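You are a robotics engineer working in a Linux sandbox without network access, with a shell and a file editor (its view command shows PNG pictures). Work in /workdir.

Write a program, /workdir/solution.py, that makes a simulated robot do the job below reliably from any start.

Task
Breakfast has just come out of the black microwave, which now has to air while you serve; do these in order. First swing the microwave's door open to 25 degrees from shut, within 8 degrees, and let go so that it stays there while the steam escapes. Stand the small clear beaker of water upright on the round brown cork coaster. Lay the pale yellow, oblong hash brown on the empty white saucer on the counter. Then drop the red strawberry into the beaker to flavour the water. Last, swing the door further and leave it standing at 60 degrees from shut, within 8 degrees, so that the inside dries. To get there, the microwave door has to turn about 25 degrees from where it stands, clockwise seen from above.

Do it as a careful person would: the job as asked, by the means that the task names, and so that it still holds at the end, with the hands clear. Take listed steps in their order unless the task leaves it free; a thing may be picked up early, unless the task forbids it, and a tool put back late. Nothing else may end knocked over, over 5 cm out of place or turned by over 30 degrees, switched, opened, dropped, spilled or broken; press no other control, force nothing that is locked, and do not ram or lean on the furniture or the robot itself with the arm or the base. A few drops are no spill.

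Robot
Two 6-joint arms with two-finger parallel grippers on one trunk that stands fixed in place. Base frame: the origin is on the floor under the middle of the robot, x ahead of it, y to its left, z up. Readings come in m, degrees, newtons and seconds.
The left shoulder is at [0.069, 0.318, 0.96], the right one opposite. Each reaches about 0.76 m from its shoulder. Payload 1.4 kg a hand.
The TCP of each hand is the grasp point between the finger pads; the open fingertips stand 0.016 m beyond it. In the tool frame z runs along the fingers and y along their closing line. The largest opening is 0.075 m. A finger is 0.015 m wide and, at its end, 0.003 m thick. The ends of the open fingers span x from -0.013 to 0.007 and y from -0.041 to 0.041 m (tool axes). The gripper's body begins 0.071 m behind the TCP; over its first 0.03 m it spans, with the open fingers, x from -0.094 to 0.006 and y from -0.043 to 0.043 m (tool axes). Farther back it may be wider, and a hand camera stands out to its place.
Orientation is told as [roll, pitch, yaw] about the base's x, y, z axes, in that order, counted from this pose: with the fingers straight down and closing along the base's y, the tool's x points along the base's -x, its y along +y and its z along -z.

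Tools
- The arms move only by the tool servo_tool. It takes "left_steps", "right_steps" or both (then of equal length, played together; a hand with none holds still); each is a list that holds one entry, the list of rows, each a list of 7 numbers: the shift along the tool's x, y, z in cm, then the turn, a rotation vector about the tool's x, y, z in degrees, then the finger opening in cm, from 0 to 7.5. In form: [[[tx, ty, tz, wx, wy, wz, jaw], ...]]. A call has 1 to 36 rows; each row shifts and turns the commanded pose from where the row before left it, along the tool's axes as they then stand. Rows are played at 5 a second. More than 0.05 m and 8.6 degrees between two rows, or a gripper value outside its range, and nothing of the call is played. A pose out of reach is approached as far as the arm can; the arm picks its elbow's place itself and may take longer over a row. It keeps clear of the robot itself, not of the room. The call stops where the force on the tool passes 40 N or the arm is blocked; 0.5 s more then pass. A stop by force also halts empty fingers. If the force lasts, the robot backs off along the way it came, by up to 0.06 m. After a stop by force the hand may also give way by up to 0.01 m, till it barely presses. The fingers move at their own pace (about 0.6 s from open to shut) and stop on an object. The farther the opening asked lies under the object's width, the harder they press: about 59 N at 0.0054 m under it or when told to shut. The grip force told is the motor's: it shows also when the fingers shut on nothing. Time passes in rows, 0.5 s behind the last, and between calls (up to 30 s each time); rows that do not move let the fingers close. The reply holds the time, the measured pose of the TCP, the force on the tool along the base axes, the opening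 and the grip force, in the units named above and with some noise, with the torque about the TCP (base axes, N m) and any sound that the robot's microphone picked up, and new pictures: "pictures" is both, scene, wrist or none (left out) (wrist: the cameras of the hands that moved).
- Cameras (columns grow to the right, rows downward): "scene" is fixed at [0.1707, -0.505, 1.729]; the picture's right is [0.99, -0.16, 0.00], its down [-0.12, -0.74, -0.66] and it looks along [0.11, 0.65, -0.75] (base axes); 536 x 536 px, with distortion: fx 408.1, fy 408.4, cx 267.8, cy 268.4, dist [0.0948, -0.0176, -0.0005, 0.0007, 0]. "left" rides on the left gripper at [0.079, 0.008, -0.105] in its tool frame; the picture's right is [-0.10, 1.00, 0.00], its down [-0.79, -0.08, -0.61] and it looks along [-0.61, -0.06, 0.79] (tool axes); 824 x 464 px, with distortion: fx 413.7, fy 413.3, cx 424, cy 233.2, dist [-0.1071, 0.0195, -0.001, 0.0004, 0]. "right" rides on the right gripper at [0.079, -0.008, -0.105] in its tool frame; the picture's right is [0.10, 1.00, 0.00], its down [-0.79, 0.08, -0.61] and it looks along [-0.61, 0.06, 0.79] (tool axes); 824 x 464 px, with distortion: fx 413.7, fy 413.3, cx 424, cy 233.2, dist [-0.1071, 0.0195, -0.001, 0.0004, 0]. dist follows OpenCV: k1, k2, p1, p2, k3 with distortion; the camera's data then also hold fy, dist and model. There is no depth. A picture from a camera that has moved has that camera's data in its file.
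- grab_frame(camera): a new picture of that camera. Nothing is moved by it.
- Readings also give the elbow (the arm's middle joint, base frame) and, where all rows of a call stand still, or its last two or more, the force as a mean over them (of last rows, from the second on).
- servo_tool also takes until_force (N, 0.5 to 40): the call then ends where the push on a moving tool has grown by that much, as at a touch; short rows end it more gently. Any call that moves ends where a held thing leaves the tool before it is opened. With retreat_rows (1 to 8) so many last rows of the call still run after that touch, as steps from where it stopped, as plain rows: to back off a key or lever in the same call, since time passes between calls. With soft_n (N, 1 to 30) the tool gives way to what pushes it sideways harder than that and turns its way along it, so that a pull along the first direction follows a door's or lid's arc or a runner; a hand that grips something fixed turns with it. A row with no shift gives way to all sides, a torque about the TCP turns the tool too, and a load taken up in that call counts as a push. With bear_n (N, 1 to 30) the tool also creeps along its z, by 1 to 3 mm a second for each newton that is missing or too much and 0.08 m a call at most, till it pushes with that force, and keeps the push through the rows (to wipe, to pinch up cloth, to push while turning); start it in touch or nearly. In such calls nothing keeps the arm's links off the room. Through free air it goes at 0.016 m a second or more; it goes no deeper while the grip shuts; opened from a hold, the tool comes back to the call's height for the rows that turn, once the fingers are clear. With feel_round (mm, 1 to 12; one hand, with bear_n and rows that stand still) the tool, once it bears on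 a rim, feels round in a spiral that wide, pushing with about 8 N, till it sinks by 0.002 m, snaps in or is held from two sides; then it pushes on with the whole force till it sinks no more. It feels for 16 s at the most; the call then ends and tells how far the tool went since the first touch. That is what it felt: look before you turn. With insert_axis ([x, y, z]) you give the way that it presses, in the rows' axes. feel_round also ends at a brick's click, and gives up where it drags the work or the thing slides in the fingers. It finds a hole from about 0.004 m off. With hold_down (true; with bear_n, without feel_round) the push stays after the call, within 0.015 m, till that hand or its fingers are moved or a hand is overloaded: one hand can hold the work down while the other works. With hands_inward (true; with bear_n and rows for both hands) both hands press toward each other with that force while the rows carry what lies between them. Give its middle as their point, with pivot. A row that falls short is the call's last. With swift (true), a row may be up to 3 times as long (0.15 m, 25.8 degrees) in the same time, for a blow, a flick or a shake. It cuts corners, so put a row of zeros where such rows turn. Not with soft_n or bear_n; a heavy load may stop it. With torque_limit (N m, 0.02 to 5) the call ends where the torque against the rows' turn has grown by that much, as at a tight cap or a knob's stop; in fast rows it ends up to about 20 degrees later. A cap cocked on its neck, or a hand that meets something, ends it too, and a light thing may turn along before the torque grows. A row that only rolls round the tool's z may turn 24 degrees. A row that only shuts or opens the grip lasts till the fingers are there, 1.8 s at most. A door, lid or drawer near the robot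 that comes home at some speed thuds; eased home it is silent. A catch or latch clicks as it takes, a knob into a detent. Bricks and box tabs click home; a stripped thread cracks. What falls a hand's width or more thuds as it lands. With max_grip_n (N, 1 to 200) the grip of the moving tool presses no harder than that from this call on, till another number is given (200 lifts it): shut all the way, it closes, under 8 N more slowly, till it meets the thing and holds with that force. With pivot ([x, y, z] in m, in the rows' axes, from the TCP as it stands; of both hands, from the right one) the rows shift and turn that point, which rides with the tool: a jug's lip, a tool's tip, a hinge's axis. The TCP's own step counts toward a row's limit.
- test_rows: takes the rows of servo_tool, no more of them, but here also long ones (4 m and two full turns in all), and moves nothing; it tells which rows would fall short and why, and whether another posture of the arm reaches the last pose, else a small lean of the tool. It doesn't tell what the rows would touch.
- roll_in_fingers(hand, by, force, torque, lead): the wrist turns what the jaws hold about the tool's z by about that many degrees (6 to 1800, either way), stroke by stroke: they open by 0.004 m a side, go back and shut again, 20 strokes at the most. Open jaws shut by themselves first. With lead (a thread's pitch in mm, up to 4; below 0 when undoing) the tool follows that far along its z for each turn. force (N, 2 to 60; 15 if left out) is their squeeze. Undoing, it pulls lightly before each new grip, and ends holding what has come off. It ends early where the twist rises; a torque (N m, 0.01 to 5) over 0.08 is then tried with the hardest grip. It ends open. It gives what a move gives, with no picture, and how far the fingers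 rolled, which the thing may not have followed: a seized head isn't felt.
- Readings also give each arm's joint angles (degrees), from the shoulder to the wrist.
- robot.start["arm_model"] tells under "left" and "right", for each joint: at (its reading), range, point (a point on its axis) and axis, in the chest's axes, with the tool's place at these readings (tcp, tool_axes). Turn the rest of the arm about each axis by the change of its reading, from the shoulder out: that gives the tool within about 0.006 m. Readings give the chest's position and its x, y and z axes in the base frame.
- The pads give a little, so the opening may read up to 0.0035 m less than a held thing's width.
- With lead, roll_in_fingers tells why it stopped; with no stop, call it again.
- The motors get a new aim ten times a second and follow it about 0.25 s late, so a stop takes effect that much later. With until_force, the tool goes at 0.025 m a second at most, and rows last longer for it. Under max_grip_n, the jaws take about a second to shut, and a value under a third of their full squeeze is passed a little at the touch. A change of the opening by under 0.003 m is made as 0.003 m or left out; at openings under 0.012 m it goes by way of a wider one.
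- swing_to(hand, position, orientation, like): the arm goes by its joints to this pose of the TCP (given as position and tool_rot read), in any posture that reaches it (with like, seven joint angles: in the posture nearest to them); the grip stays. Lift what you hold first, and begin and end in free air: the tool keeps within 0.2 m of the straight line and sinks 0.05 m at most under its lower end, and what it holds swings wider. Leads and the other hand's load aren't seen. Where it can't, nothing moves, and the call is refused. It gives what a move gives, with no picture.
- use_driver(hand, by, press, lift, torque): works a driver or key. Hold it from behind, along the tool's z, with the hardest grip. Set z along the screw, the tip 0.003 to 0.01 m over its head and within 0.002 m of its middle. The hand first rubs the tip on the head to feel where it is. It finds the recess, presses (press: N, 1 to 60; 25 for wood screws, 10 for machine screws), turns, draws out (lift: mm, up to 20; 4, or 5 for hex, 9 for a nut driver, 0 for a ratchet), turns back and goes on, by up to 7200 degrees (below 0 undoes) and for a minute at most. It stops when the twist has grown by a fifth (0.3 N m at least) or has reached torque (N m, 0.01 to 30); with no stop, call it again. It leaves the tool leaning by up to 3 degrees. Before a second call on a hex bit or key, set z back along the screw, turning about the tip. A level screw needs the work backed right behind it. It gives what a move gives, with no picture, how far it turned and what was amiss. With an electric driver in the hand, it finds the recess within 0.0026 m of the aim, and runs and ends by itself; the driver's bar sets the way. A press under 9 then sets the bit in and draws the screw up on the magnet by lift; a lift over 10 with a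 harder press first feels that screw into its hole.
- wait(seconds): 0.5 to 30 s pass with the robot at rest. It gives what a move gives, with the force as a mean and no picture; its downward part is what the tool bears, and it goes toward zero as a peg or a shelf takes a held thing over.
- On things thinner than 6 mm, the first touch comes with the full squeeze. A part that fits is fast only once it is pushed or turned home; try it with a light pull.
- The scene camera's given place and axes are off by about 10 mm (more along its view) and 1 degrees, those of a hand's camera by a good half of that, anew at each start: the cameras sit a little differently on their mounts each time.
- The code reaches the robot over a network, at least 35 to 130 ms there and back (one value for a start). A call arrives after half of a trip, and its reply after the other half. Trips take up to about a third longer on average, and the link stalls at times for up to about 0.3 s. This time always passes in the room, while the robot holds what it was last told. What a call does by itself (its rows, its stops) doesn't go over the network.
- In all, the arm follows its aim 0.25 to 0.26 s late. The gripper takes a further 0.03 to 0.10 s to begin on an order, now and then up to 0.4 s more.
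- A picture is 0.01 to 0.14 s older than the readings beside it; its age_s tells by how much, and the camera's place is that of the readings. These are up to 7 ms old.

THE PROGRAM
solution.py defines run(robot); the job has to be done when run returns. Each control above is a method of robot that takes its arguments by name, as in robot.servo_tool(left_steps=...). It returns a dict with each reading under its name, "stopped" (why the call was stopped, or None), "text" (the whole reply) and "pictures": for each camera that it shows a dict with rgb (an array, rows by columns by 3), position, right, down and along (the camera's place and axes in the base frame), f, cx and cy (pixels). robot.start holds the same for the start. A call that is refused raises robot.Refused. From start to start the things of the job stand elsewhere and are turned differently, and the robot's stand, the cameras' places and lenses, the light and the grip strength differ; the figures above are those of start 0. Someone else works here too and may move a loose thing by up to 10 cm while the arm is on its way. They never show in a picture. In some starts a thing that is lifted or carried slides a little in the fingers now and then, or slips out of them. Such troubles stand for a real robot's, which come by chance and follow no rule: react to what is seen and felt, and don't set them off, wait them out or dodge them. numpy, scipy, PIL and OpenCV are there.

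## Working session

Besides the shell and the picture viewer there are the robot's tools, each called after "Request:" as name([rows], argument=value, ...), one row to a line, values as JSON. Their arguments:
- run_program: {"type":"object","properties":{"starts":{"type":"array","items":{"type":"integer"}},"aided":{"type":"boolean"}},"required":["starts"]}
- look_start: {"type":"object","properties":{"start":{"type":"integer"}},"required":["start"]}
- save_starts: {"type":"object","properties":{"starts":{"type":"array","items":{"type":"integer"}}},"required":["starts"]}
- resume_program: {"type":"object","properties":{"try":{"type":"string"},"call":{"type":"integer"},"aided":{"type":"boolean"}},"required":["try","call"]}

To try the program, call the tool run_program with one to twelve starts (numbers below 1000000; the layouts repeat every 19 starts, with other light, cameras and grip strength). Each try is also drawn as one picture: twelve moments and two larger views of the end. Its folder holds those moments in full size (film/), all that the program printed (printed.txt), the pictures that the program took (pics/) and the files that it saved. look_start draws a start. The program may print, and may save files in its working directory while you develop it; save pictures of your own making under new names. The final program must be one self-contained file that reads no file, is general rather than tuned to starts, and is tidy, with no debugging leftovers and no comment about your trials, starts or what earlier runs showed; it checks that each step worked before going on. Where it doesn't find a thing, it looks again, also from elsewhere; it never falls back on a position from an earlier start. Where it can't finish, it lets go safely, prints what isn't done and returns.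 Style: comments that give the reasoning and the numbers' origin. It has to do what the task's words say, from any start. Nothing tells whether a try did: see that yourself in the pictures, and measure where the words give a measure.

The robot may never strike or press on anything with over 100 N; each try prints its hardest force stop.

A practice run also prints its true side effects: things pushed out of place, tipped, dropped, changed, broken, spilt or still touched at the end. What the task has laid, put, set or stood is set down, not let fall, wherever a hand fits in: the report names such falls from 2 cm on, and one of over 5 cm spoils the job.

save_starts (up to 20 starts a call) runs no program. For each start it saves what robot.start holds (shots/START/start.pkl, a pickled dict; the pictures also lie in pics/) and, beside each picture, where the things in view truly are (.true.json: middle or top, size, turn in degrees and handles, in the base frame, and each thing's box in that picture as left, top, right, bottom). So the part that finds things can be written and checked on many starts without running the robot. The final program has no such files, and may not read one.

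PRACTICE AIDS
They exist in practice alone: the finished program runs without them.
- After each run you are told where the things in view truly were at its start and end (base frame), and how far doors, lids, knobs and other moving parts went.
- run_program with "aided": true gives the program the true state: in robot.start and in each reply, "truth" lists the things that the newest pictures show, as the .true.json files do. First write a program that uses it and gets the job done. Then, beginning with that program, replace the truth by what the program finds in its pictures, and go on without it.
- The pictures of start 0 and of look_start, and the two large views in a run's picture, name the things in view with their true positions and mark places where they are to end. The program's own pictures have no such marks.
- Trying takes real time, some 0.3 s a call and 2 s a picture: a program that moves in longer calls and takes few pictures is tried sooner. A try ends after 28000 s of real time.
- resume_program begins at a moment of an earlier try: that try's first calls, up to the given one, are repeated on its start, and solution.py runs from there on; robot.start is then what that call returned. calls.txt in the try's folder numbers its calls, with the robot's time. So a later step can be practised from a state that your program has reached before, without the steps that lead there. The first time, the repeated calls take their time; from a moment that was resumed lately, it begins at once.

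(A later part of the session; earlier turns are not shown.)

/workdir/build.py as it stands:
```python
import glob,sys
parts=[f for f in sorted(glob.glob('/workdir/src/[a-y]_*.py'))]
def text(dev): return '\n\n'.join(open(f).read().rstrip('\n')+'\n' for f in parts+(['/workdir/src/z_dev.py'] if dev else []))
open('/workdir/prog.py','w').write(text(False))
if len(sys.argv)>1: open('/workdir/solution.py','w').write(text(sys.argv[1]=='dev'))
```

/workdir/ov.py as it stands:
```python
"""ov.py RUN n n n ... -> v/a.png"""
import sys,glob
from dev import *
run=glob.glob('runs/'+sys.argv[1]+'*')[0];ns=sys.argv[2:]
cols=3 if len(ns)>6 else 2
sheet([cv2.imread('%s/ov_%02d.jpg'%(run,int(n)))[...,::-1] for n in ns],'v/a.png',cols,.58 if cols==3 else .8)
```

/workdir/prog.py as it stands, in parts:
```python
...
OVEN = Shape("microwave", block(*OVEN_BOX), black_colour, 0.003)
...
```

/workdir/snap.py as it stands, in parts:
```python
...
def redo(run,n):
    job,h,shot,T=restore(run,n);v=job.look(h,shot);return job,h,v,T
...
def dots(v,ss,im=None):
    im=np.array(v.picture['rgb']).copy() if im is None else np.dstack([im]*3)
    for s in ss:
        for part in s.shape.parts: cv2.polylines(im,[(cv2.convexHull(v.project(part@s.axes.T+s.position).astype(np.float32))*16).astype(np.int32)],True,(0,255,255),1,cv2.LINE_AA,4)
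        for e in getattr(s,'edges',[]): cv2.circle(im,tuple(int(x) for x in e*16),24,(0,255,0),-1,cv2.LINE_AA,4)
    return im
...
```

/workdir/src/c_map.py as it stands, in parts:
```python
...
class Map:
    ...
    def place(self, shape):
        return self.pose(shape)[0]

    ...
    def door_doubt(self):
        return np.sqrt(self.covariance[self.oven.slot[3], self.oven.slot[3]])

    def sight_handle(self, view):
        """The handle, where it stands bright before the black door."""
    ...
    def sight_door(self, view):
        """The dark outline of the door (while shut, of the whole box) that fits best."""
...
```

View /workdir/v/a.png

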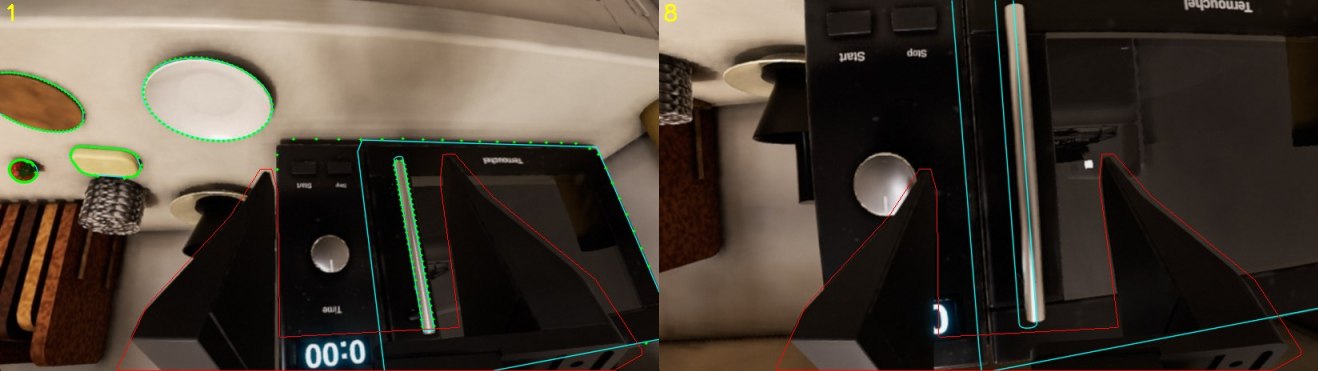

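```bash
cd /workdir; cat src/b_vision.py
```

```text
# ------------------------------------------------------------------------------- things
# Each thing is a convex body, given as points about the middle of its foot, with a rule
# that tells its colour from the counter's. Sizes are measured on the things themselves.
# The rules get three pictures, all as logarithms relative to the counter in the same
# picture, which removes light and colour cast: brightness, red/green and blue/green.

def ring(radius, height, count=48):
    angle = np.linspace(0, 2 * np.pi, count, endpoint=False) + np.pi / count
    return np.stack([radius * np.cos(angle), radius * np.sin(angle), height + 0 * angle], axis=-1)


def rounded_oblong(length, width, corner, height):
    points = ring(corner, height, 32)
    return points + np.sign(points) * [length / 2 - corner, width / 2 - corner, 0]


def berry_shape():
    """A cone on its side, tip toward -x, a little flattened; x = 0 is its widest part."""
    slices = [(-0.0235, 0.003, 0.0075), (-0.0215, 0.0055, 0.008), (-0.013, 0.0114, 0.0115),
              (-0.004, 0.0153, 0.015), (0.003, 0.0162, 0.0155), (0.009, 0.0145, 0.015),
              (0.0135, 0.0073, 0.014)]  # x, radius, height of the middle
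    return np.concatenate([ring(radius, 0, 20)[:, [2, 0, 1]] * [1, 1, 0.94] + [x, 0, height]
                           for x, radius, height in slices])


def block(low, high):
    return np.stack(grid(*zip(low, high)), axis=-1)


def ramp(value, zero, one):
    return np.clip((value - zero) / (one - zero), 0, 1)


def cork_colour(light, red, blue):
    return ramp(red, 0.0, 0.36) * ramp(red, 0.9, 0.7)  # cork is at 0.36, the berry above 1


def potato_colour(light, red, blue):
    return ramp(blue, 0.0, -0.27) * ramp(red, 0.28, 0.18)  # yellow lacks blue, but isn't red


def berry_colour(light, red, blue):
    """Deep red or leaf green; the closing fills the neutral seam between the two."""
    score = np.maximum(ramp(red, 0.2, 1.0) * ramp(blue, -0.6, -0.35), ramp(red, -0.1, -0.35))
    return cv2.morphologyEx(score, cv2.MORPH_CLOSE, cv2.getStructuringElement(cv2.MORPH_ELLIPSE, (7, 7)))


def china_colour(light, red, blue, typical=0.085):
    """China is bluer than the beige counter by the typical amount, and it isn't dark."""
    pale = blue - 0.7 * red - 0.25 * np.clip(light, -0.5, 0.15)  # shade is warmer, by this slope
    bright = ramp(cv2.erode(light, np.ones((3, 3))), -1.2, -0.8)
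    return (np.clip(pale / typical, -0.6, 1.8) + 0.6) * bright - 0.6


def water_colour(light, red, blue):
    return china_colour(light, red, blue, typical=0.14)


def steel_colour(light, red, blue):
    return ramp(light, -1.5, -0.4)


def black_colour(light, red, blue):
    return ramp(light, -0.5, -1.7)


class Shape:
    """rough is how far (m) the outline in a picture may lie off the model's.

    seen lists the convex parts whose outlines show, where that isn't the whole body.
    """

    def __init__(self, name, points, colour, rough, headings=(0,), seen=None):
        self.name, self.points, self.colour, self.rough = name, points, colour, rough
        self.parts = seen or [points]
        self.seen = np.concatenate(self.parts)
        self.headings = headings  # to be tried in a search; just one for a round thing
        self.height = points[:, 2].max()
        self.radius = norm(points[:, :2]).max()


# The clear wall hardly shows, but the water does, and its surface is a sharp disc.
BEAKER = Shape("beaker", np.concatenate([ring(0.025, 0), ring(0.030, 0.080)]), water_colour, 0.0007,
               seen=[ring(0.0248, 0.0542), np.concatenate([ring(0.025, 0.005), ring(0.028, 0.052)])])
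COASTER = Shape("coaster", np.concatenate([ring(0.0455, 0), ring(0.0466, 0.0055)]),
                cork_colour, 0.0003)
# The saucer's underside merges with its shadow, so only the rim counts.
SAUCER = Shape("saucer", np.concatenate([ring(0.030, 0), ring(0.0625, 0.0242)]), china_colour, 0.0005,
               seen=[ring(0.0625, 0.0242)])
HASH_BROWN = Shape("hash brown",
                   np.concatenate([rounded_oblong(0.0805, 0.0555, 0.018, z) for z in (0.003, 0.013)]
                                  + [rounded_oblong(0.075, 0.050, 0.015, z) for z in (0, 0.016)]),
                   potato_colour, 0.0006, range(0, 180, 45))
STRAWBERRY = Shape("strawberry", berry_shape(), berry_colour, 0.0006, range(0, 360, 60))
IN_SAUCER = 0.013  # this high above the counter the hash brown rests in the saucer
DISHES = (COASTER, SAUCER)
LOOSE_THINGS = (COASTER, SAUCER, HASH_BROWN, STRAWBERRY, BEAKER)

# The microwave in axes of its own: the origin on the counter under the hinge, x into the
# oven, y to the left. The door and its handle turn about z, negatively when it opens.
HANDLE_AT = np.array([-0.038, -0.357, 0.0])
HANDLE_RADIUS, HANDLE_FOOT, HANDLE_TOP = 0.007, 0.065, 0.247
DOOR_BOX = ([0.0, -0.385, 0.015], [0.028, 0.0, 0.297])
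OVEN_BOX = ([0.0, -0.493, 0.015], [0.34, 0.0, 0.297])
# The bar's flanks mirror the black door, so it looks 0.002 thinner on each side.
HANDLE = Shape("handle", np.concatenate([ring(HANDLE_RADIUS - 0.002, z, 16) + HANDLE_AT
                                         for z in (HANDLE_FOOT, HANDLE_TOP)]), steel_colour, 0.001)
DOOR = Shape("door", block(*DOOR_BOX), black_colour, 0.002)
OVEN = Shape("microwave", block(*OVEN_BOX), black_colour, 0.003)

COUNTER_HEIGHT = 0.85  # a first guess only: the filter measures it
# The part of the counter that the hands can work on (x from, x to, y from, y to).
WORKTOP = (0.24, 0.64, -0.33, 0.52)


# ------------------------------------------------------------------------------- vision

# The outer corner of a fingertip, the top of the dark wedge in a picture: x and z are the
# given ends of the fingers, y is from the finger's inner face (half its end's thickness).
FINGERTIP = np.array([0.007, 0.0015, 0.016])
# The finger as its camera sees it, in two convex pieces (tool axes, y from the inner face),
# triangulated from pictures at different openings; and the rail behind the fingers.
FINGER_PIECES = (
    np.array([[0.007, 0, 0.016], [0.007, 0.003, 0.016], [-0.006, 0, 0.016], [-0.006, 0.003, 0.016],
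              [0.007, 0.009, -0.013], [0.007, 0, -0.013], [-0.027, 0, -0.013]]),
    np.array([[0.007, 0.009, -0.013], [0.007, 0, -0.013], [-0.027, 0, -0.013], [-0.05, 0, -0.045],
              [0.007, 0.025, -0.05], [0.007, 0.025, -0.07], [0.007, 0, -0.07], [-0.06, 0, -0.07],
              [-0.03, 0.024, -0.05]]))
RAIL = block([-0.03, -0.045, -0.09], [0.007, 0.045, -0.061])


class View:
    """One picture of a hand camera.

    camera is its estimated true (position, axes); camera_at gives these for a filter state.
    """

    def __init__(self, picture, gap, side=0, camera_at=None):
        self.picture, self.gap, self.side, self.camera_at = picture, gap, side, camera_at
        self.sightings = []
        self.rgb = np.asarray(picture["rgb"], np.float32)
        self.size = np.array(self.rgb.shape[1::-1])
        self.camera = None
        self.free = None  # 1 where the hand is not in the way
        self.channels = None
        self.scores = {}

    def project(self, points, camera=None):
        position, axes = camera or self.camera
        local = (points - position) @ axes
        x, y = np.moveaxis(local[..., :2] / np.maximum(local[..., 2:], 0.005), -1, 0)
        k1, k2, p1, p2, _ = self.picture["dist"]
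        r2 = np.minimum(x * x + y * y, 2.0)  # the lens's polynomial holds inside the picture only
        radial = 1 + k1 * r2 + k2 * r2 * r2
        x, y = (x * radial + 2 * p1 * x * y + p2 * (r2 + 2 * np.minimum(x * x, 2.0)),
                y * radial + 2 * p2 * x * y + p1 * (r2 + 2 * np.minimum(y * y, 2.0)))
        pixels = np.stack([self.picture["f"] * x + self.picture["cx"],
                           self.picture["fy"] * y + self.picture["cy"]], axis=-1)
        return np.clip(pixels, -5000, 5000)

    def depth(self, points):
        return (points - self.camera[0]) @ self.camera[1][:, 2]

    def steepness(self, point):
        """The angle at which the camera looks down on the point."""
        sight = self.camera[0] - point
        return np.degrees(np.arcsin(sight[2] / norm(sight)))

    @staticmethod
    def sample(image, pixels):
        """The image's values at the pixels, 0 outside of it."""
        flat = pixels.reshape(-1, pixels.shape[-2], 2).astype(np.float32)
        return cv2.remap(image, flat, None, cv2.INTER_LINEAR).reshape(pixels.shape[:-1])

    def cover(self, points, camera=None):
        """Mask of the convex hull of the points."""
        mask = np.zeros(self.rgb.shape[:2], np.uint8)
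        corners = cv2.convexHull(self.project(points, camera).astype(np.float32))
        return cv2.fillConvexPoly(mask, np.round(corners).astype(np.int32), 1)

    def mask_hand(self, mount):
        hand = self.cover(RAIL, mount)
        for piece in FINGER_PIECES:
            for side in (-1, 1):
                hand |= self.cover((piece + [0, self.gap / 2, 0]) * [1, side, 1], mount)
        self.free = 1 - cv2.dilate(hand, np.ones((7, 7))).astype(np.float32)

    def take_colours(self, counter_points, earlier):
        """Sets the channels relative to the counter, and returns the counter's colour."""
        logs = np.log(cv2.GaussianBlur(self.rgb, (0, 0), 1.1) + 8)  # 8: keeps dark grain quiet
        pixels = self.project(counter_points[self.depth(counter_points) > 0.03])
        reference = earlier
        if len(pixels):
            columns, rows = pixels[self.sample(self.free, pixels) > 0.99].astype(int).T
            seen = logs[rows, columns]
            seen = seen[seen[:, 1] > np.log(70)]  # leave out the black things
            if len(seen) > 60:
                reference = np.median(seen, axis=0)
        red, green, blue = np.moveaxis(logs - reference, -1, 0).astype(np.float32)
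        self.channels = (np.ascontiguousarray(green), red - green, blue - green)
        return reference

    def score(self, shape):
        if shape.colour not in self.scores:
            self.scores[shape.colour] = shape.colour(*self.channels).astype(np.float32)
        return self.scores[shape.colour]

    def fingertips(self, mount):
        """Pixels of the two open fingers' tips, or None if they don't stand out."""
        grey = cv2.GaussianBlur(self.rgb.max(axis=2), (0, 0), 0.8)
        dark_or_not = np.log(np.clip(grey, 50, 110))
        down, right = np.mgrid[-10:31, -30:31]
        tips = []
        for side in (-1, 1):
            # A wedge with a steep inner and a slanted outer edge, and a brighter band around it.
            out = side * right
            wedge = (down >= 1) & (out > -2 - 0.25 * down) & (out < 2 + 0.6 * down)
            band = (((down <= -2) & (abs(right) < 12))
                    | ((down >= 0) & (abs(out + 10.5 + 0.4 * down) < 3.5))
                    | ((down >= 0) & (abs(out - 12 - 0.9 * down) < 4)))
            kernel = (band / band.sum() - wedge / wedge.sum()).astype(np.float32)
            match = cv2.filter2D(dark_or_not, -1, kernel, anchor=(30, 10))
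            # The mount is off by 5 mm (15 px) on average; search four times as far.
            expected = self.project((FINGERTIP + [0, self.gap / 2, 0]) * [1, side, 1], mount)
            left, top = expected.astype(int) - 65
            _, best, _, (u, v) = cv2.minMaxLoc(match[top:top + 130, left:left + 130])
            if best < 0.55:  # a black tip before the bright counter gives 0.7 to 0.8
                return None
            u, v = u + left, v + top
            patch = grey[v - 12:v + 14, u - 14:u + 15]
            edge = (np.percentile(patch, 8) + np.median(patch[:6, 6:-6])) / 2
            fine = cv2.resize(patch, None, fx=8, fy=8, interpolation=cv2.INTER_CUBIC) < edge
            labels = ndimage.label(fine)[0]
            rows, columns = np.nonzero(labels == labels[8 * 20, 8 * (14 + side)])
            column = columns[rows < rows.min() + 20].mean()
            tips.append([u - 14.5 + (column + 0.5) / 8, v - 12.5 + (rows.min() + 0.5) / 8])
        return np.array(tips)


# Weights of the samples (half a pixel apart) on one side of an edge, the farthest first.
# The second set answers only weakly to the soft edge of a shadow.
STEP_WEIGHTS = np.array([1, 2, 3, 4, 4, 3, 2, 1]) / 20
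SHARP_WEIGHTS = np.array([-3, -3, -2, 0, 3, 6, 9, 9]) / 19


class Sighting:
    """A shape fitted to its outline in one view, starting from the pose (position, axes).

    spread says how far it may be shifted and turned (rad) from there, along and about the
    base axes or those of frame. hidden masks the pixels that other things cover. Deep shade
    changes the colours, so without by_colour any sharp edge counts.
    """
    SAMPLES = 64

    def __init__(self, view, shape, position, axes, spread, hidden=0, frame=np.eye(3),
                 reach=12, by_colour=True):
        self.view, self.shape, self.by_colour = view, shape, by_colour
        self.position, self.axes = position, axes
        self.free = view.free * (1 - hidden)
        self.visible = self.support = self.filled = self.merit = 0.0
        self.local = np.zeros((0, 3))
        middle = shape.seen.mean(axis=0)
        if view.depth(position + axes @ middle) < 0.04:
            return
        change = np.zeros(6)

        def pose(change):
            step = change * spread
            turned = turn(frame @ step[3:]) @ axes
            return position + frame @ step[:3] + (axes - turned) @ middle, turned

        def misfit(change):
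            off = self.residuals(*pose(change)) / self.tolerance
            return np.concatenate([np.sign(off) * np.sqrt(np.log1p(off ** 2)), change])  # Cauchy's loss

        for search in (reach, reach * 2 // 3, 5, 4):
            if not self.find_edges(search):
                return
            change = least_squares(misfit, change, max_nfev=12).x
            self.position, self.axes = pose(change)
        off = abs(self.residuals(self.position, self.axes)) / self.tolerance
        self.merit = np.exp(-off ** 2).sum() / self.SAMPLES
        good = off < 2
        self.local, self.edges, self.normals = self.local[good], self.edges[good], self.normals[good]
        self.support = good.sum() / (self.visible * self.SAMPLES)
        inside = view.cover(shape.seen @ self.axes.T + self.position) * self.free
        self.filled = (view.score(shape) * inside).sum() / max(inside.sum(), 1)

    def residuals(self, position, axes, camera=None):
        """Pixels from the model's outline to the edges found, along the outline's normals."""
        pixels = self.view.project(self.local @ axes.T + position, camera)
        return dot(pixels - self.edges, self.normals)

    def outline(self, points, count):
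        """Evenly spaced points of a part's outline: model points, pixels and outward normals."""
        view = self.view
        corners = view.project(points @ self.axes.T + self.position)
        hull = cv2.convexHull(corners.astype(np.float32), returnPoints=False).ravel()
        hull = np.append(hull, hull[0])
        sides = np.diff(corners[hull], axis=0)
        along = np.append(0, np.cumsum(norm(sides) + 1e-9))
        at = (np.arange(count) + 0.5) / count * along[-1]
        side = np.searchsorted(along, at) - 1
        share = ((at - along[side]) / np.diff(along)[side])[:, None]
        local = points[hull[side]] * (1 - share) + points[hull[side + 1]] * share
        pixels = view.project(local @ self.axes.T + self.position)
        normals = sides[side][:, ::-1] * [1, -1] / (norm(sides[side])[:, None] + 1e-9)
        return local, pixels, normals * np.sign(dot(normals, pixels - pixels.mean(axis=0)).sum())

    def find_edges(self, search):
        """Looks across the outline, search pixels either way, for the drop in the colour score."""
        view = self.view
        outlines = [self.outline(part, self.SAMPLES // len(self.shape.parts)) for part in self.shape.parts]
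        local, pixels, normals = map(np.concatenate, zip(*outlines))
        steps = np.arange(-search - 4, search + 4.1, 0.5)
        tangents = normals[:, ::-1] * [1, -1]
        lines = pixels[:, None] + steps[:, None] * normals[:, None]
        windows = np.lib.stride_tricks.sliding_window_view

        def drop_in(image, weights):  # five lines side by side average the grain away
            profile = np.mean([view.sample(image, lines + k * tangents[:, None])
                               for k in (-3, -1.5, 0, 1.5, 3)], axis=0)
            return windows(profile, 17, axis=1) @ np.concatenate([weights, [0], -weights])

        if self.by_colour:
            drop = drop_in(view.score(self.shape), STEP_WEIGHTS)
        else:  # the gains make 7 % in brightness or 4 % in hue the faintest edge
            drop = norm(np.stack([drop_in(channel, SHARP_WEIGHTS) for channel in view.channels], axis=-1) * [3.5, 6, 6])
        clear = windows(view.sample(self.free, lines), 17, axis=1).min(axis=-1) > 0.99
        steps = steps[8:-8]
        peak = clear[:, :-2] & clear[:, 2:] & (drop[:, 1:-1] >= np.maximum(drop[:, :-2], drop[:, 2:]))
        # Of several edges the nearer one counts for more.
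        merit = np.minimum(drop[:, 1:-1], 0.8) * peak * np.exp(-0.5 * (steps[1:-1] / search) ** 2)
        row, best = np.arange(self.SAMPLES), merit.argmax(axis=1) + 1
        before, top, after = drop[row, best - 1], drop[row, best], drop[row, best + 1]
        offset = steps[best] + 0.25 * (before - after) / np.minimum(before - 2 * top + after, -1e-6)
        seen = clear[:, 2 * search]
        found = seen & (merit.max(axis=1) > 0) & (top > 0.25)
        self.visible = seen.mean()
        self.local, self.normals = local[found], normals[found]
        self.edges = (pixels + offset[:, None] * normals)[found]
        depth = np.median(view.depth(local @ self.axes.T + self.position))
        self.tolerance = 0.5 + self.shape.rough * view.picture["f"] / max(depth, 0.04)  # pixels
        return found.sum() >= 6

    def convincing(self, visible, support):
        if not self.by_colour:  # edges alone say less, so more of them have to fit
            return self.visible >= visible and self.support >= (1 + support) / 2
        return self.visible >= visible and self.support >= support and self.filled > 0.4


def likely_places(view, shape, level):
    """Up to three places on the worktop where a patch has the shape's colour and size."""
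    step = 0.003
    x, y = np.arange(WORKTOP[0] - 0.1, WORKTOP[1] + 0.1, step), \
        np.arange(WORKTOP[2] - 0.1, WORKTOP[3] + 0.1, step)
    part = shape.parts[0]
    height = level + part[part[:, 1] > 0.98 * part[:, 1].max(), 2].mean()  # where it is widest
    plane = np.stack(grid(x, y, [height]), axis=-1).reshape(len(x), len(y), 3)
    pixels = view.project(plane)
    free = view.sample(view.free, pixels) * (view.depth(plane) > 0.04)
    score = view.sample(view.score(shape), pixels) * free
    away = norm(np.moveaxis(np.mgrid[-30:31, -30:31], 0, -1)) * step

    def mean_over(region):
        kernel = (region / region.sum()).astype(np.float32)
        share = cv2.filter2D(free.astype(np.float32), -1, kernel)
        return cv2.filter2D(score.astype(np.float32), -1, kernel) / np.maximum(share, 0.3), share

    inner, share = mean_over(away < 0.8 * part[:, 1].max())
    outer, _ = mean_over(abs(away - norm(part[:, :2]).max() - 0.0115) < 0.0065)
    contrast = (inner - np.maximum(outer, -0.3)) * ramp(share, 0.3, 0.8) * (inner > 0.25)
    on_top = ((plane[..., 0] > WORKTOP[0]) & (plane[..., 0] < WORKTOP[1])
              & (plane[..., 1] > WORKTOP[2]) & (plane[..., 1] < WORKTOP[3]))
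    peaks = on_top & (contrast > 0.25) & (contrast == ndimage.maximum_filter(contrast, 15))
    return plane[peaks][np.argsort(-contrast[peaks])[:3]] * [1, 1, 0] + level * UP


def likely_door(view, hinges, axes):
    """Index of the door pose that best shows the handle, a bright upright bar on black."""
    places = hinges + axes @ HANDLE_AT
    sideways = np.cross(UP, places - view.camera[0])
    sideways = 2.2 * HANDLE_RADIUS * sideways / norm(sideways)[:, None]
    along = np.linspace(HANDLE_FOOT + 0.004, HANDLE_TOP - 0.004, 14)
    heights = np.concatenate([along, [HANDLE_FOOT - 0.01, HANDLE_TOP + 0.01]])
    bar = places[:, None] + heights[:, None] * UP
    score = view.score(HANDLE)
    middle, left, right = (view.sample(score, view.project(bar + k * sideways[:, None]))
                           for k in (0, 1, -1))
    ridge = (middle - np.maximum(left, right)) * view.sample(view.free, view.project(bar))
    ridge *= view.depth(bar) > 0.04
    # The bar must be there all along its length, and must stop at its ends.
    ridge = np.clip(ridge, 0, 0.5)
    merit = ridge[:, :-2].mean(axis=1) - 0.2 * ridge[:, -2:].sum(axis=1)
    # Its distance shows at the door's foot: black above, the bright counter before it.
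    foot = np.stack(grid([0, 1], np.linspace(-0.37, -0.05, 9), [0]), axis=-1)
    foot = foot * [-0.025, 1, 0] + (1 - foot[:, :1]) * 0.03 * UP
    pixels = view.project(hinges[:, None] + foot @ np.swapaxes(axes, 1, 2))
    black = (view.sample(view.score(DOOR), pixels) - 0.5) * view.sample(view.free, pixels)
    return (merit * (1 + black[:, :9].mean(axis=1) - black[:, 9:].mean(axis=1))).argmax()
```

```bash
cd /workdir; python build.py; cat > /tmp/a.py <<'E'
from snap import *
job,h,v,T=redo('008_start6',8)
w=job.world
s=w.sight_handle(v);print(s.visible,s.support,s.filled,s.merit,(s.position-w.place(OVEN))*1000, w.door_doubt())
im=dots(v,[s])
d=w.sight_door(v);print(d.visible,d.support,d.filled)
cv2.imwrite('v/a.png',im[...,::-1])
E
PYTHONPATH=. python /tmp/a.py
```

```text
Traceback (most recent call last):
  File "/tmp/a.py", line 1, in <module>
    from snap import *
  File "/workdir/snap.py", line 3, in <module>
    from dev import *
  File "/workdir/dev.py", line 1, in <module>
    import numpy as np,cv2,pickle,json
ModuleNotFoundError: No module named 'cv2'
```

View /workdir/v/a.png

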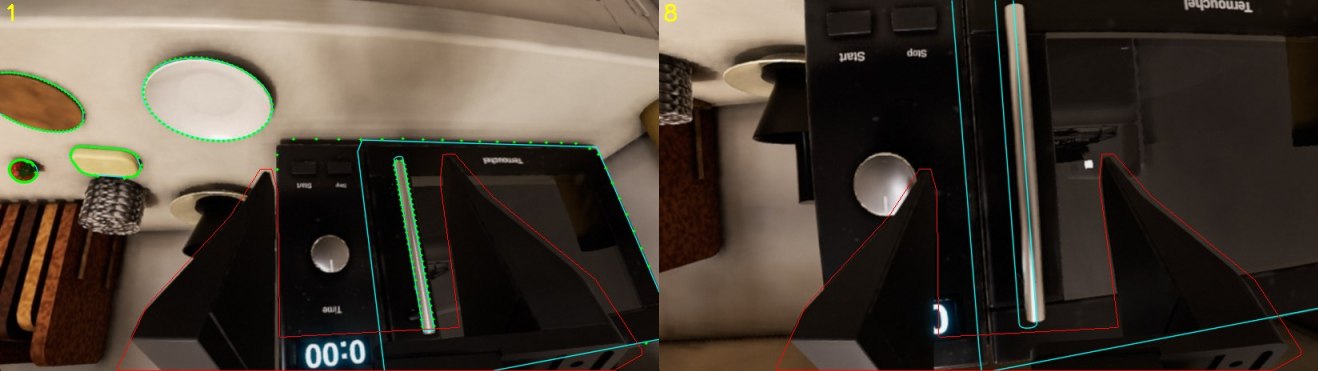

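```bash
cd /workdir; cp /tmp/a.py tmp_a.py; python tmp_a.py; grep -v '^ #' runs/008_start9/log.txt | cut -c1-230
```

```text
0.96875 0.12903225806451613 0.2853461 0.12260592268448908 [ 4.1375 -1.8836 -2.3289] 0.0
0.15625 0.0 0.0
LOOK 1 l lev 0.8545 door 0.0 hash v1.0 s1.00 f0.9 x1[2, 3]| hand v0.8 s1.00 f0.9 x0| micr v0.6 s0.78 f0.9 x2| LOST ['coaster', 'saucer', 'strawberry', 'beaker'] 
LOOK 2 l lev 0.8493 door 0.0 coas v1.0 s1.00 f1.0 x1[-1, -6]| sauc v0.9 s0.96 f0.9 x1[-2, -5]| stra v1.0 s1.00 f0.9 x0[-3, -7]| LOST ['beaker'] 
LOOK 3 l lev 0.8476 door 0.0 coas v0.9 s1.00 f1.0 x0[-1, -3]| sauc v0.9 s1.00 f0.8 x2[-3, -4]| hash v1.0 s1.00 f0.9 x3[-3, -2]| stra v1.0 s1.00 f0.9 x1[-2, -3]| beak v1.0 s0.81 f0.8 x1[1, -8]|  
LOOK 4 l lev 0.8481 door 0.0 coas v1.0 s1.00 f1.0 x0[-1, -2]| hash v1.0 s1.00 f0.9 x2[-3, -2]| stra v1.0 s1.00 f0.9 x0[-2, -2]| beak v0.9 s0.81 f0.8 x2[1, -4]|  
LOOK 5 r lev 0.8489 door 0.0 coas v0.8 s1.00 f0.9 x1[-1, 0]| sauc v1.0 s0.84 f1.1 x4[-3, -2]| stra v0.8 s0.98 f0.9 x4[-3, -1]| beak v1.0 s0.84 f0.7 x5[-1, 0]| hand v0.8 s1.00 f0.8 x1| micr v0.2 s1.00 f0.8 x3|  
LOOK 6 r lev 0.8493 door 0.0 coas v1.0 s1.00 f1.0 x0[-2, 0]| sauc v0.5 s0.83 f0.8 x0[-4, -2]| hash v1.0 s1.00 f0.9 x1[-4, 0]| stra v1.0 s1.00 f0.9 x1[-4, -1]| beak v1.0 s0.86 f0.8 x0[-2, 0]| micr v0.4 s0.74 f0.8 x2|  
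LOOK 7 r lev 0.8492 door 0.0 coas v1.0 s1.00 f1.0 x1[-2, 0]| sauc v1.0 s0.84 f1.1 x2[-4, -2]| hash v0.5 s1.00 f0.8 x0[-4, 0]| stra v1.0 s1.00 f0.9 x0[-4, -1]| beak v0.8 s0.83 f0.8 x0[-2, 0]|  
>> pull_door 
LOOK 8 l lev 0.8492 door 0.0 hash v0.5 s1.00 f0.9 x1[-4, 1]|  
!! pull_door the door's handle is not in front of the hand
>> pull_door 
LOOK 9 l lev 0.8492 door 0.0 hash v0.5 s1.00 f0.9 x0[-4, 1]|  
!! pull_door the door's handle is not in front of the hand
>> pull_door 
LOOK 10 l lev 0.8493 door 0.0 hash v0.5 s1.00 f0.9 x0[-4, 1]|  
!! pull_door the door's handle is not in front of the hand
>> pull_door 
LOOK 11 l lev 0.8493 door 0.0 hash v0.5 s1.00 f0.9 x0[-5, 2]| hand v0.9 s1.00 f0.8 x3|  
JAW 0 left true [0.431  0.4588 0.992 ] h9 t56 lean0 z-level 0.1427
JAW 0.042 left true [0.2869 0.5112 0.9944] h-15 t56 lean0 z-level 0.1451
LOOK 12 l lev 0.8481 door 24.8 sauc v1.0 s1.00 f1.2 x3[-5, 0]|  
>> see_door 
>> inspect 
LOOK 13 l lev 0.8485 door 23.8 hash v0.8 s1.00 f0.8 x0[-4, 0]| hand v0.8 s0.96 f0.9 x0| door v0.6 s0.59 f0.8 x9|  
>> pick_up beaker
LOOK 14 r lev 0.8482 door 23.8 coas v1.0 s1.00 f1.0 x1[-1, 1]| sauc v1.0 s0.97 f1.3 x4[-3, -3]| stra v1.0 s1.00 f0.9 x0[-3, -1]| beak v1.0 s0.80 f1.0 x2[0, 2]| door v0.4 s1.00 f0.7 x1|  
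LOOK 15 r lev 0.8481 door 23.9 coas v1.0 s1.00 f1.0 x2[-1, 2]| sauc v1.0 s0.95 f1.2 x3[-3, -5]| stra v0.9 s1.00 f0.9 x1[-3, -2]| beak v1.0 s0.80 f1.0 x2[-1, 2]| door v0.3 s1.00 f0.7 x1|  
LOOK 16 r lev 0.8482 door 23.9 coas v1.0 s0.97 f0.9 x1[-1, 2]| stra v0.6 s0.92 f0.9 x0[-3, -2]| beak v1.0 s0.78 f0.9 x2[-1, 1]|  
JAW 0 right true [ 0.4199 -0.0875  0.9034] h36 t30 lean0 z-level 0.0552
>> set_down 
LOOK 17 r lev 0.8481 door 23.9 coas v1.0 s0.98 f1.0 x3[-1, 2]| sauc v1.0 s0.97 f1.2 x1[-3, -4]| stra v0.9 s1.00 f0.9 x1[-2, -2]|  HELD beaker [22.6  0.6 48.8] rot [-1.  0. -0.] v0.8 s0.98 true [array([-3., -4.,  2.])]
LOOK 18 r lev 0.8482 door 23.9 coas v0.4 s1.00 f1.0 x1[-1, 1]| sauc v0.7 s0.85 f1.7 x3[-4, -5]| stra v1.0 s1.00 f1.0 x9[-2, 0]| door v0.5 s0.94 f0.7 x1|  HELD beaker [22.5  0.2 49.5] rot [-0.  0. -0.] v0.8 s0.98 true [array([-2., 
>> let_go 
JAW 0.075 right true [0.3721 0.0803 0.9092] h36 t30 lean0 z-level 0.0610
>> confirm 
LOOK 19 r lev 0.8482 door 23.9 coas v0.5 s1.00 f1.0 x1[-1, 0]| sauc v0.8 s0.92 f1.7 x3[-4, -5]| hash v0.5 s1.00 f0.8 x1[-4, 0]| stra v1.0 s1.00 f1.0 x0[-2, 0]| beak v1.0 s0.81 f1.3 x1[1, 3]| door v0.5 s0.85 f0.7 x0|  
>> pick_up hash brown
LOOK 20 l lev 0.8481 door 23.9 sauc v0.6 s0.97 f0.8 x3[-2, -4]| hash v1.0 s0.81 f1.0 x6[0, -1]|  
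LOOK 21 l lev 0.8482 door 23.9 sauc v0.4 s0.85 f0.7 x1[-2, -4]| hash v1.0 s0.80 f0.9 x0[-1, -1]|  
LOOK 22 l lev 0.8481 door 23.9 sauc v0.4 s0.93 f0.7 x0[-2, -4]| hash v1.0 s0.69 f0.8 x1[-1, -1]|  
JAW 0 left true [0.5459 0.1785 0.8669] h89 t0 lean-0 z-level 0.0187
>> set_down 
LOOK 23 l lev 0.8481 door 23.9 sauc v0.5 s0.91 f0.8 x0[-2, -4]|  HELD hash brown [-3.1 -0.6 22.6] rot [ 3. -4. 90.] v0.7 s0.80 true [array([-0., -1.,  6.])]
!! set_down the left arm was stopped: stopped in row 32 (left hand): the held thing left the tool; the commanded pose is now the measured one
>> recover 
JAW 0 left true [0.4726 0.1601 0.9176] h16 t8 lean-0 z-level 0.0694
JAW 0.075 left true [0.4702 0.1622 0.971 ] h16 t7 lean0 z-level 0.1229
>> confirm 
LOOK 24 l lev 0.8480 door 23.9 sauc v0.5 s1.00 f1.0 x1[-2, -3]| hash v1.0 s0.98 f0.9 x0[1, -2]|  
>> pick_up hash brown
LOOK 25 l lev 0.8479 door 23.9 sauc v0.4 s1.00 f1.1 x0[-2, -3]| hash v1.0 s1.00 f0.9 x1[1, -3]|  
LOOK 26 l lev 0.8479 door 23.9 hash v1.0 s1.00 f0.9 x1[1, -2]|  
LOOK 27 l lev 0.8478 door 23.9 hash v1.0 s0.86 f1.0 x1[1, -2]|  
JAW 0 left true [0.4759 0.1535 0.8675] h22 t0 lean-0 z-level 0.0197
>> set_down 
LOOK 28 l lev 0.8478 door 23.9 sauc v0.4 s1.00 f1.2 x3[-2, -2]|  HELD hash brown [-4.8 -0.6 26.9] rot [ 2. -8. 22.] v0.7 s1.00 true [array([-4.,  0.,  9.])]
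LOOK 29 l lev 0.8482 door 23.9 coas v0.7 s1.00 f0.9 x2[0, 1]| sauc v0.7 s0.98 f0.9 x3[-2, 0]| beak v0.8 s0.98 f0.4 x10[0, -1]|  HELD hash brown [-4.1 -0.5 29.8] rot [  0.  -0. -19.] v0.7 s1.00 true [array([-2.,  2.,  9.])]
>> let_go 
JAW 0.063 left true [0.4007 0.2668 0.8887] h-18 t8 lean-0 z-level 0.0406
>> confirm 
LOOK 30 l lev 0.8482 door 23.9 coas v0.7 s1.00 f1.0 x1[0, 0]| sauc v0.9 s0.93 f0.9 x1[-1, -1]| hash v1.0 s1.00 f1.0 x1[-1, -1]| stra v0.4 s1.00 f1.0 x2[-1, 2]| beak v0.9 s0.98 f0.4 x2[0, -4]|  
>> pick_up strawberry
LOOK 31 l lev 0.8488 door 23.9 stra v1.0 s1.00 f1.0 x5[-1, -1]| beak v0.5 s0.70 f0.7 x8[0, -2]|  
LOOK 32 l lev 0.8488 door 23.9 stra v1.0 s1.00 f1.0 x1[-2, -1]| beak v0.4 s0.69 f0.7 x0[0, -2]|  
LOOK 33 l lev 0.8488 door 23.9 stra v1.0 s1.00 f1.0 x2[-2, -1]|  
JAW 0 left true [0.4269 0.0005 0.8705] h-19 t10 lean0 z-level 0.0216
>> set_down 
LOOK 34 l lev 0.8488 door 23.9 beak v0.4 s0.72 f0.8 x3[1, -1]|  HELD strawberry [ 2.6 -0.3 24.8] rot [  1.   5. -33.] v0.6 s0.92 true [array([-0., -0.,  2.])]
LOOK 35 l lev 0.8490 door 23.9 beak v0.9 s0.76 f0.7 x1[0, -1]|  HELD strawberry [ 2.8 -0.9 25.3] rot [  0.   1. -34.] v0.6 s0.85 true [array([0., 2., 2.])]
>> let_go 
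JAW 0.041 left true [0.3766 0.0791 0.962 ] h-18 t16 lean-0 z-level 0.1131
>> confirm 
LOOK 36 l lev 0.8490 door 23.9 beak v1.0 s0.86 f0.3 x0[0, -1]| LOST ['strawberry'] 
RED 0.088
>> pull_door 
LOOK 37 l lev 0.8490 door 23.9 hand v0.8 s0.77 f0.8 x0| door v0.4 s0.80 f0.7 x2| LOST ['strawberry'] 
JAW 0 left true [0.2993 0.5096 1.0189] h35 t75 lean0 z-level 0.1698
JAW 0.042 left true [0.1548 0.6764 1.0249] h14 t76 lean0 z-level 0.1759
LOOK 38 l lev 0.8492 door 59.8 hand v0.8 s0.83 f0.9 x0| LOST ['strawberry'] 
>> see_door 
END 889s
```

View /workdir/v/a.png

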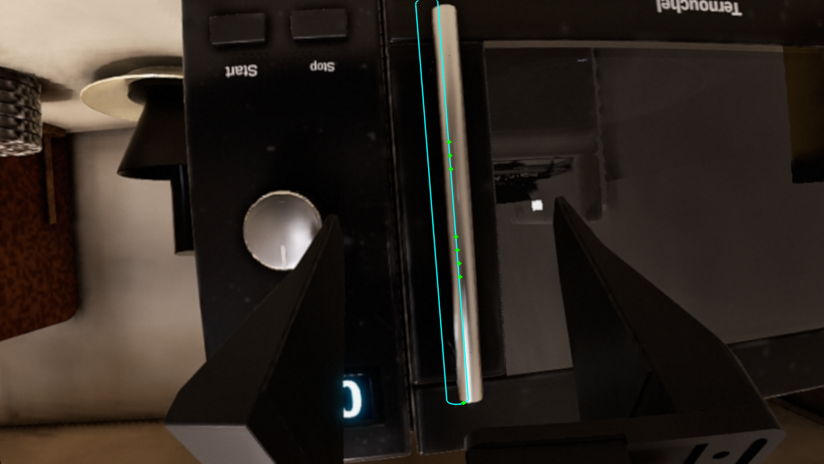

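```bash
cd /workdir; grep -v '^ #' runs/008_start13/log.txt | cut -c1-250 | sed -n '8,40p'; grep RED runs/*/log.txt
```

```text
>> pull_door 
LOOK 8 l lev 0.8466 door 0.0 hand v0.9 s1.00 f0.8 x1|  
JAW 0 left true [0.4275 0.4592 0.9843] h10 t54 lean-0 z-level 0.1377
JAW 0.042 left true [0.2838 0.5116 0.9895] h-15 t55 lean0 z-level 0.1428
LOOK 9 l lev 0.8462 door 25.0 sauc v1.0 s0.98 f1.0 x2[-3, 0]|  
>> see_door 
>> inspect 
LOOK 10 l lev 0.8466 door 23.6 hash v0.6 s1.00 f0.9 x0[-2, 1]| hand v0.8 s0.98 f0.8 x1| door v0.6 s0.65 f0.8 x8|  
>> pick_up beaker
LOOK 11 r lev 0.8470 door 23.6 hash v0.9 s1.00 f0.9 x0[-2, 1]| stra v0.6 s1.00 f0.9 x0[-1, -1]| beak v0.9 s0.97 f1.0 x1[2, 1]|  
LOOK 12 r lev 0.8476 door 23.6 hash v0.6 s1.00 f0.9 x5[-1, 0]| beak v1.0 s0.95 f1.0 x5[1, 0]|  
LOOK 13 r lev 0.8479 door 23.6 hash v0.4 s0.96 f1.0 x0[0, 0]| beak v1.0 s0.77 f0.8 x1[1, 0]|  
JAW 0 right true [ 0.4665 -0.0643  0.9039] h-0 t30 lean0 z-level 0.0560
>> set_down 
LOOK 14 r lev 0.8479 door 23.6 hash v0.4 s1.00 f1.0 x4[1, 1]|  HELD beaker [27.1  0.3 49.4] rot [-0.  0. -0.] v0.9 s1.00 true [array([-2.,  0.,  1.])]
LOOK 15 r lev 0.8480 door 23.6 hash v0.8 s0.90 f0.9 x2[1, 1]| stra v1.0 s1.00 f1.0 x0[0, -1]|  HELD beaker [25.2  0.7 52. ] rot [-0.  0. -0.] v0.9 s0.96 true [array([-4., -1.,  2.])]
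>> look_around 
LOOK 16 r lev 0.8476 door 23.6 coas v0.6 s1.00 f0.9 x1[1, 2]| sauc v0.9 s0.95 f1.6 x6[-2, -3]|  HELD beaker [24.8  0.7 52.8] rot [-1.  1. 24.] v0.9 s0.95 true [array([-4., -3.,  2.])]
LOOK 17 r lev 0.8474 door 23.6 sauc v1.0 s0.97 f1.3 x5[-1, -4]|  HELD beaker [25.1  0.4 52.4] rot [ 0.  0. 24.] v0.9 s0.96 true [array([-4., -1.,  2.])]
>> look_around 
LOOK 18 r lev 0.8474 door 23.6 coas v0.4 s1.00 f1.0 x1[2, 1]|  HELD beaker [25.1  0.8 52.3] rot [-1.  1. 49.] v0.9 s0.98 true [array([-3., -3.,  1.])]
LOOK 19 r lev 0.8474 door 23.6   HELD beaker [25.2  1.3 52.5] rot [ 0. -0. 49.] v0.9 s0.98 true [array([-1., -5.,  1.])]
>> look_around 
LOOK 20 r lev 0.8475 door 23.5 coas v0.4 s0.89 f0.9 x1[2, 1]| hash v0.5 s1.00 f0.9 x1[-1, 2]| door v0.4 s1.00 f0.7 x3|  HELD beaker [24.9  1.6 52.6] rot [-1.  0. 74.] v0.9 s0.96 true [array([-1., -3.,  1.])]
LOOK 21 r lev 0.8476 door 23.5 hash v0.5 s1.00 f0.8 x5[-1, 3]|  HELD beaker [25.1  1.2 52.2] rot [-1. -0. 74.] v0.9 s1.00 true [array([-0., -4.,  1.])]
>> look_around 
LOOK 22 r lev 0.8476 door 23.5 coas v0.4 s0.88 f0.9 x0[1, 1]| hash v1.0 s1.00 f0.9 x4[0, 4]| stra v1.0 s0.89 f0.9 x1[0, 0]|  HELD beaker [24.8  2.  52.5] rot [-1. -1. 99.] v0.9 s0.98 true [array([ 1., -1.,  1.])]
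!! set_down the coaster is not under the hand
>> recover 
JAW 0 right true [ 0.3657 -0.057   0.9514] h99 t30 lean-1 z-level 0.1038
>> put_aside 
LOOK 23 r lev 0.8478 door 23.6 coas v1.0 s0.98 f0.9 x1[0, -1]| hand v0.4 s0.82 f1.0 x11| door v0.4 s0.68 f0.8 x14|  HELD beaker [25.8  1.6 51.9] rot [-1. -0. 89.] v0.9 s0.98 true [array([-1., -2.,  1.])]
>> let_go 
runs/007_start0/log.txt:RED 0.094
runs/007_start3/log.txt:RED 0.004
runs/007_start3/log.txt:RED 0.107
runs/008_start3/log.txt:RED 0.091
runs/008_start9/log.txt:RED 0.088
```

```bash
cd /workdir; python ov.py 008_start13 15 16 17 21
```

```text
(no output)
```

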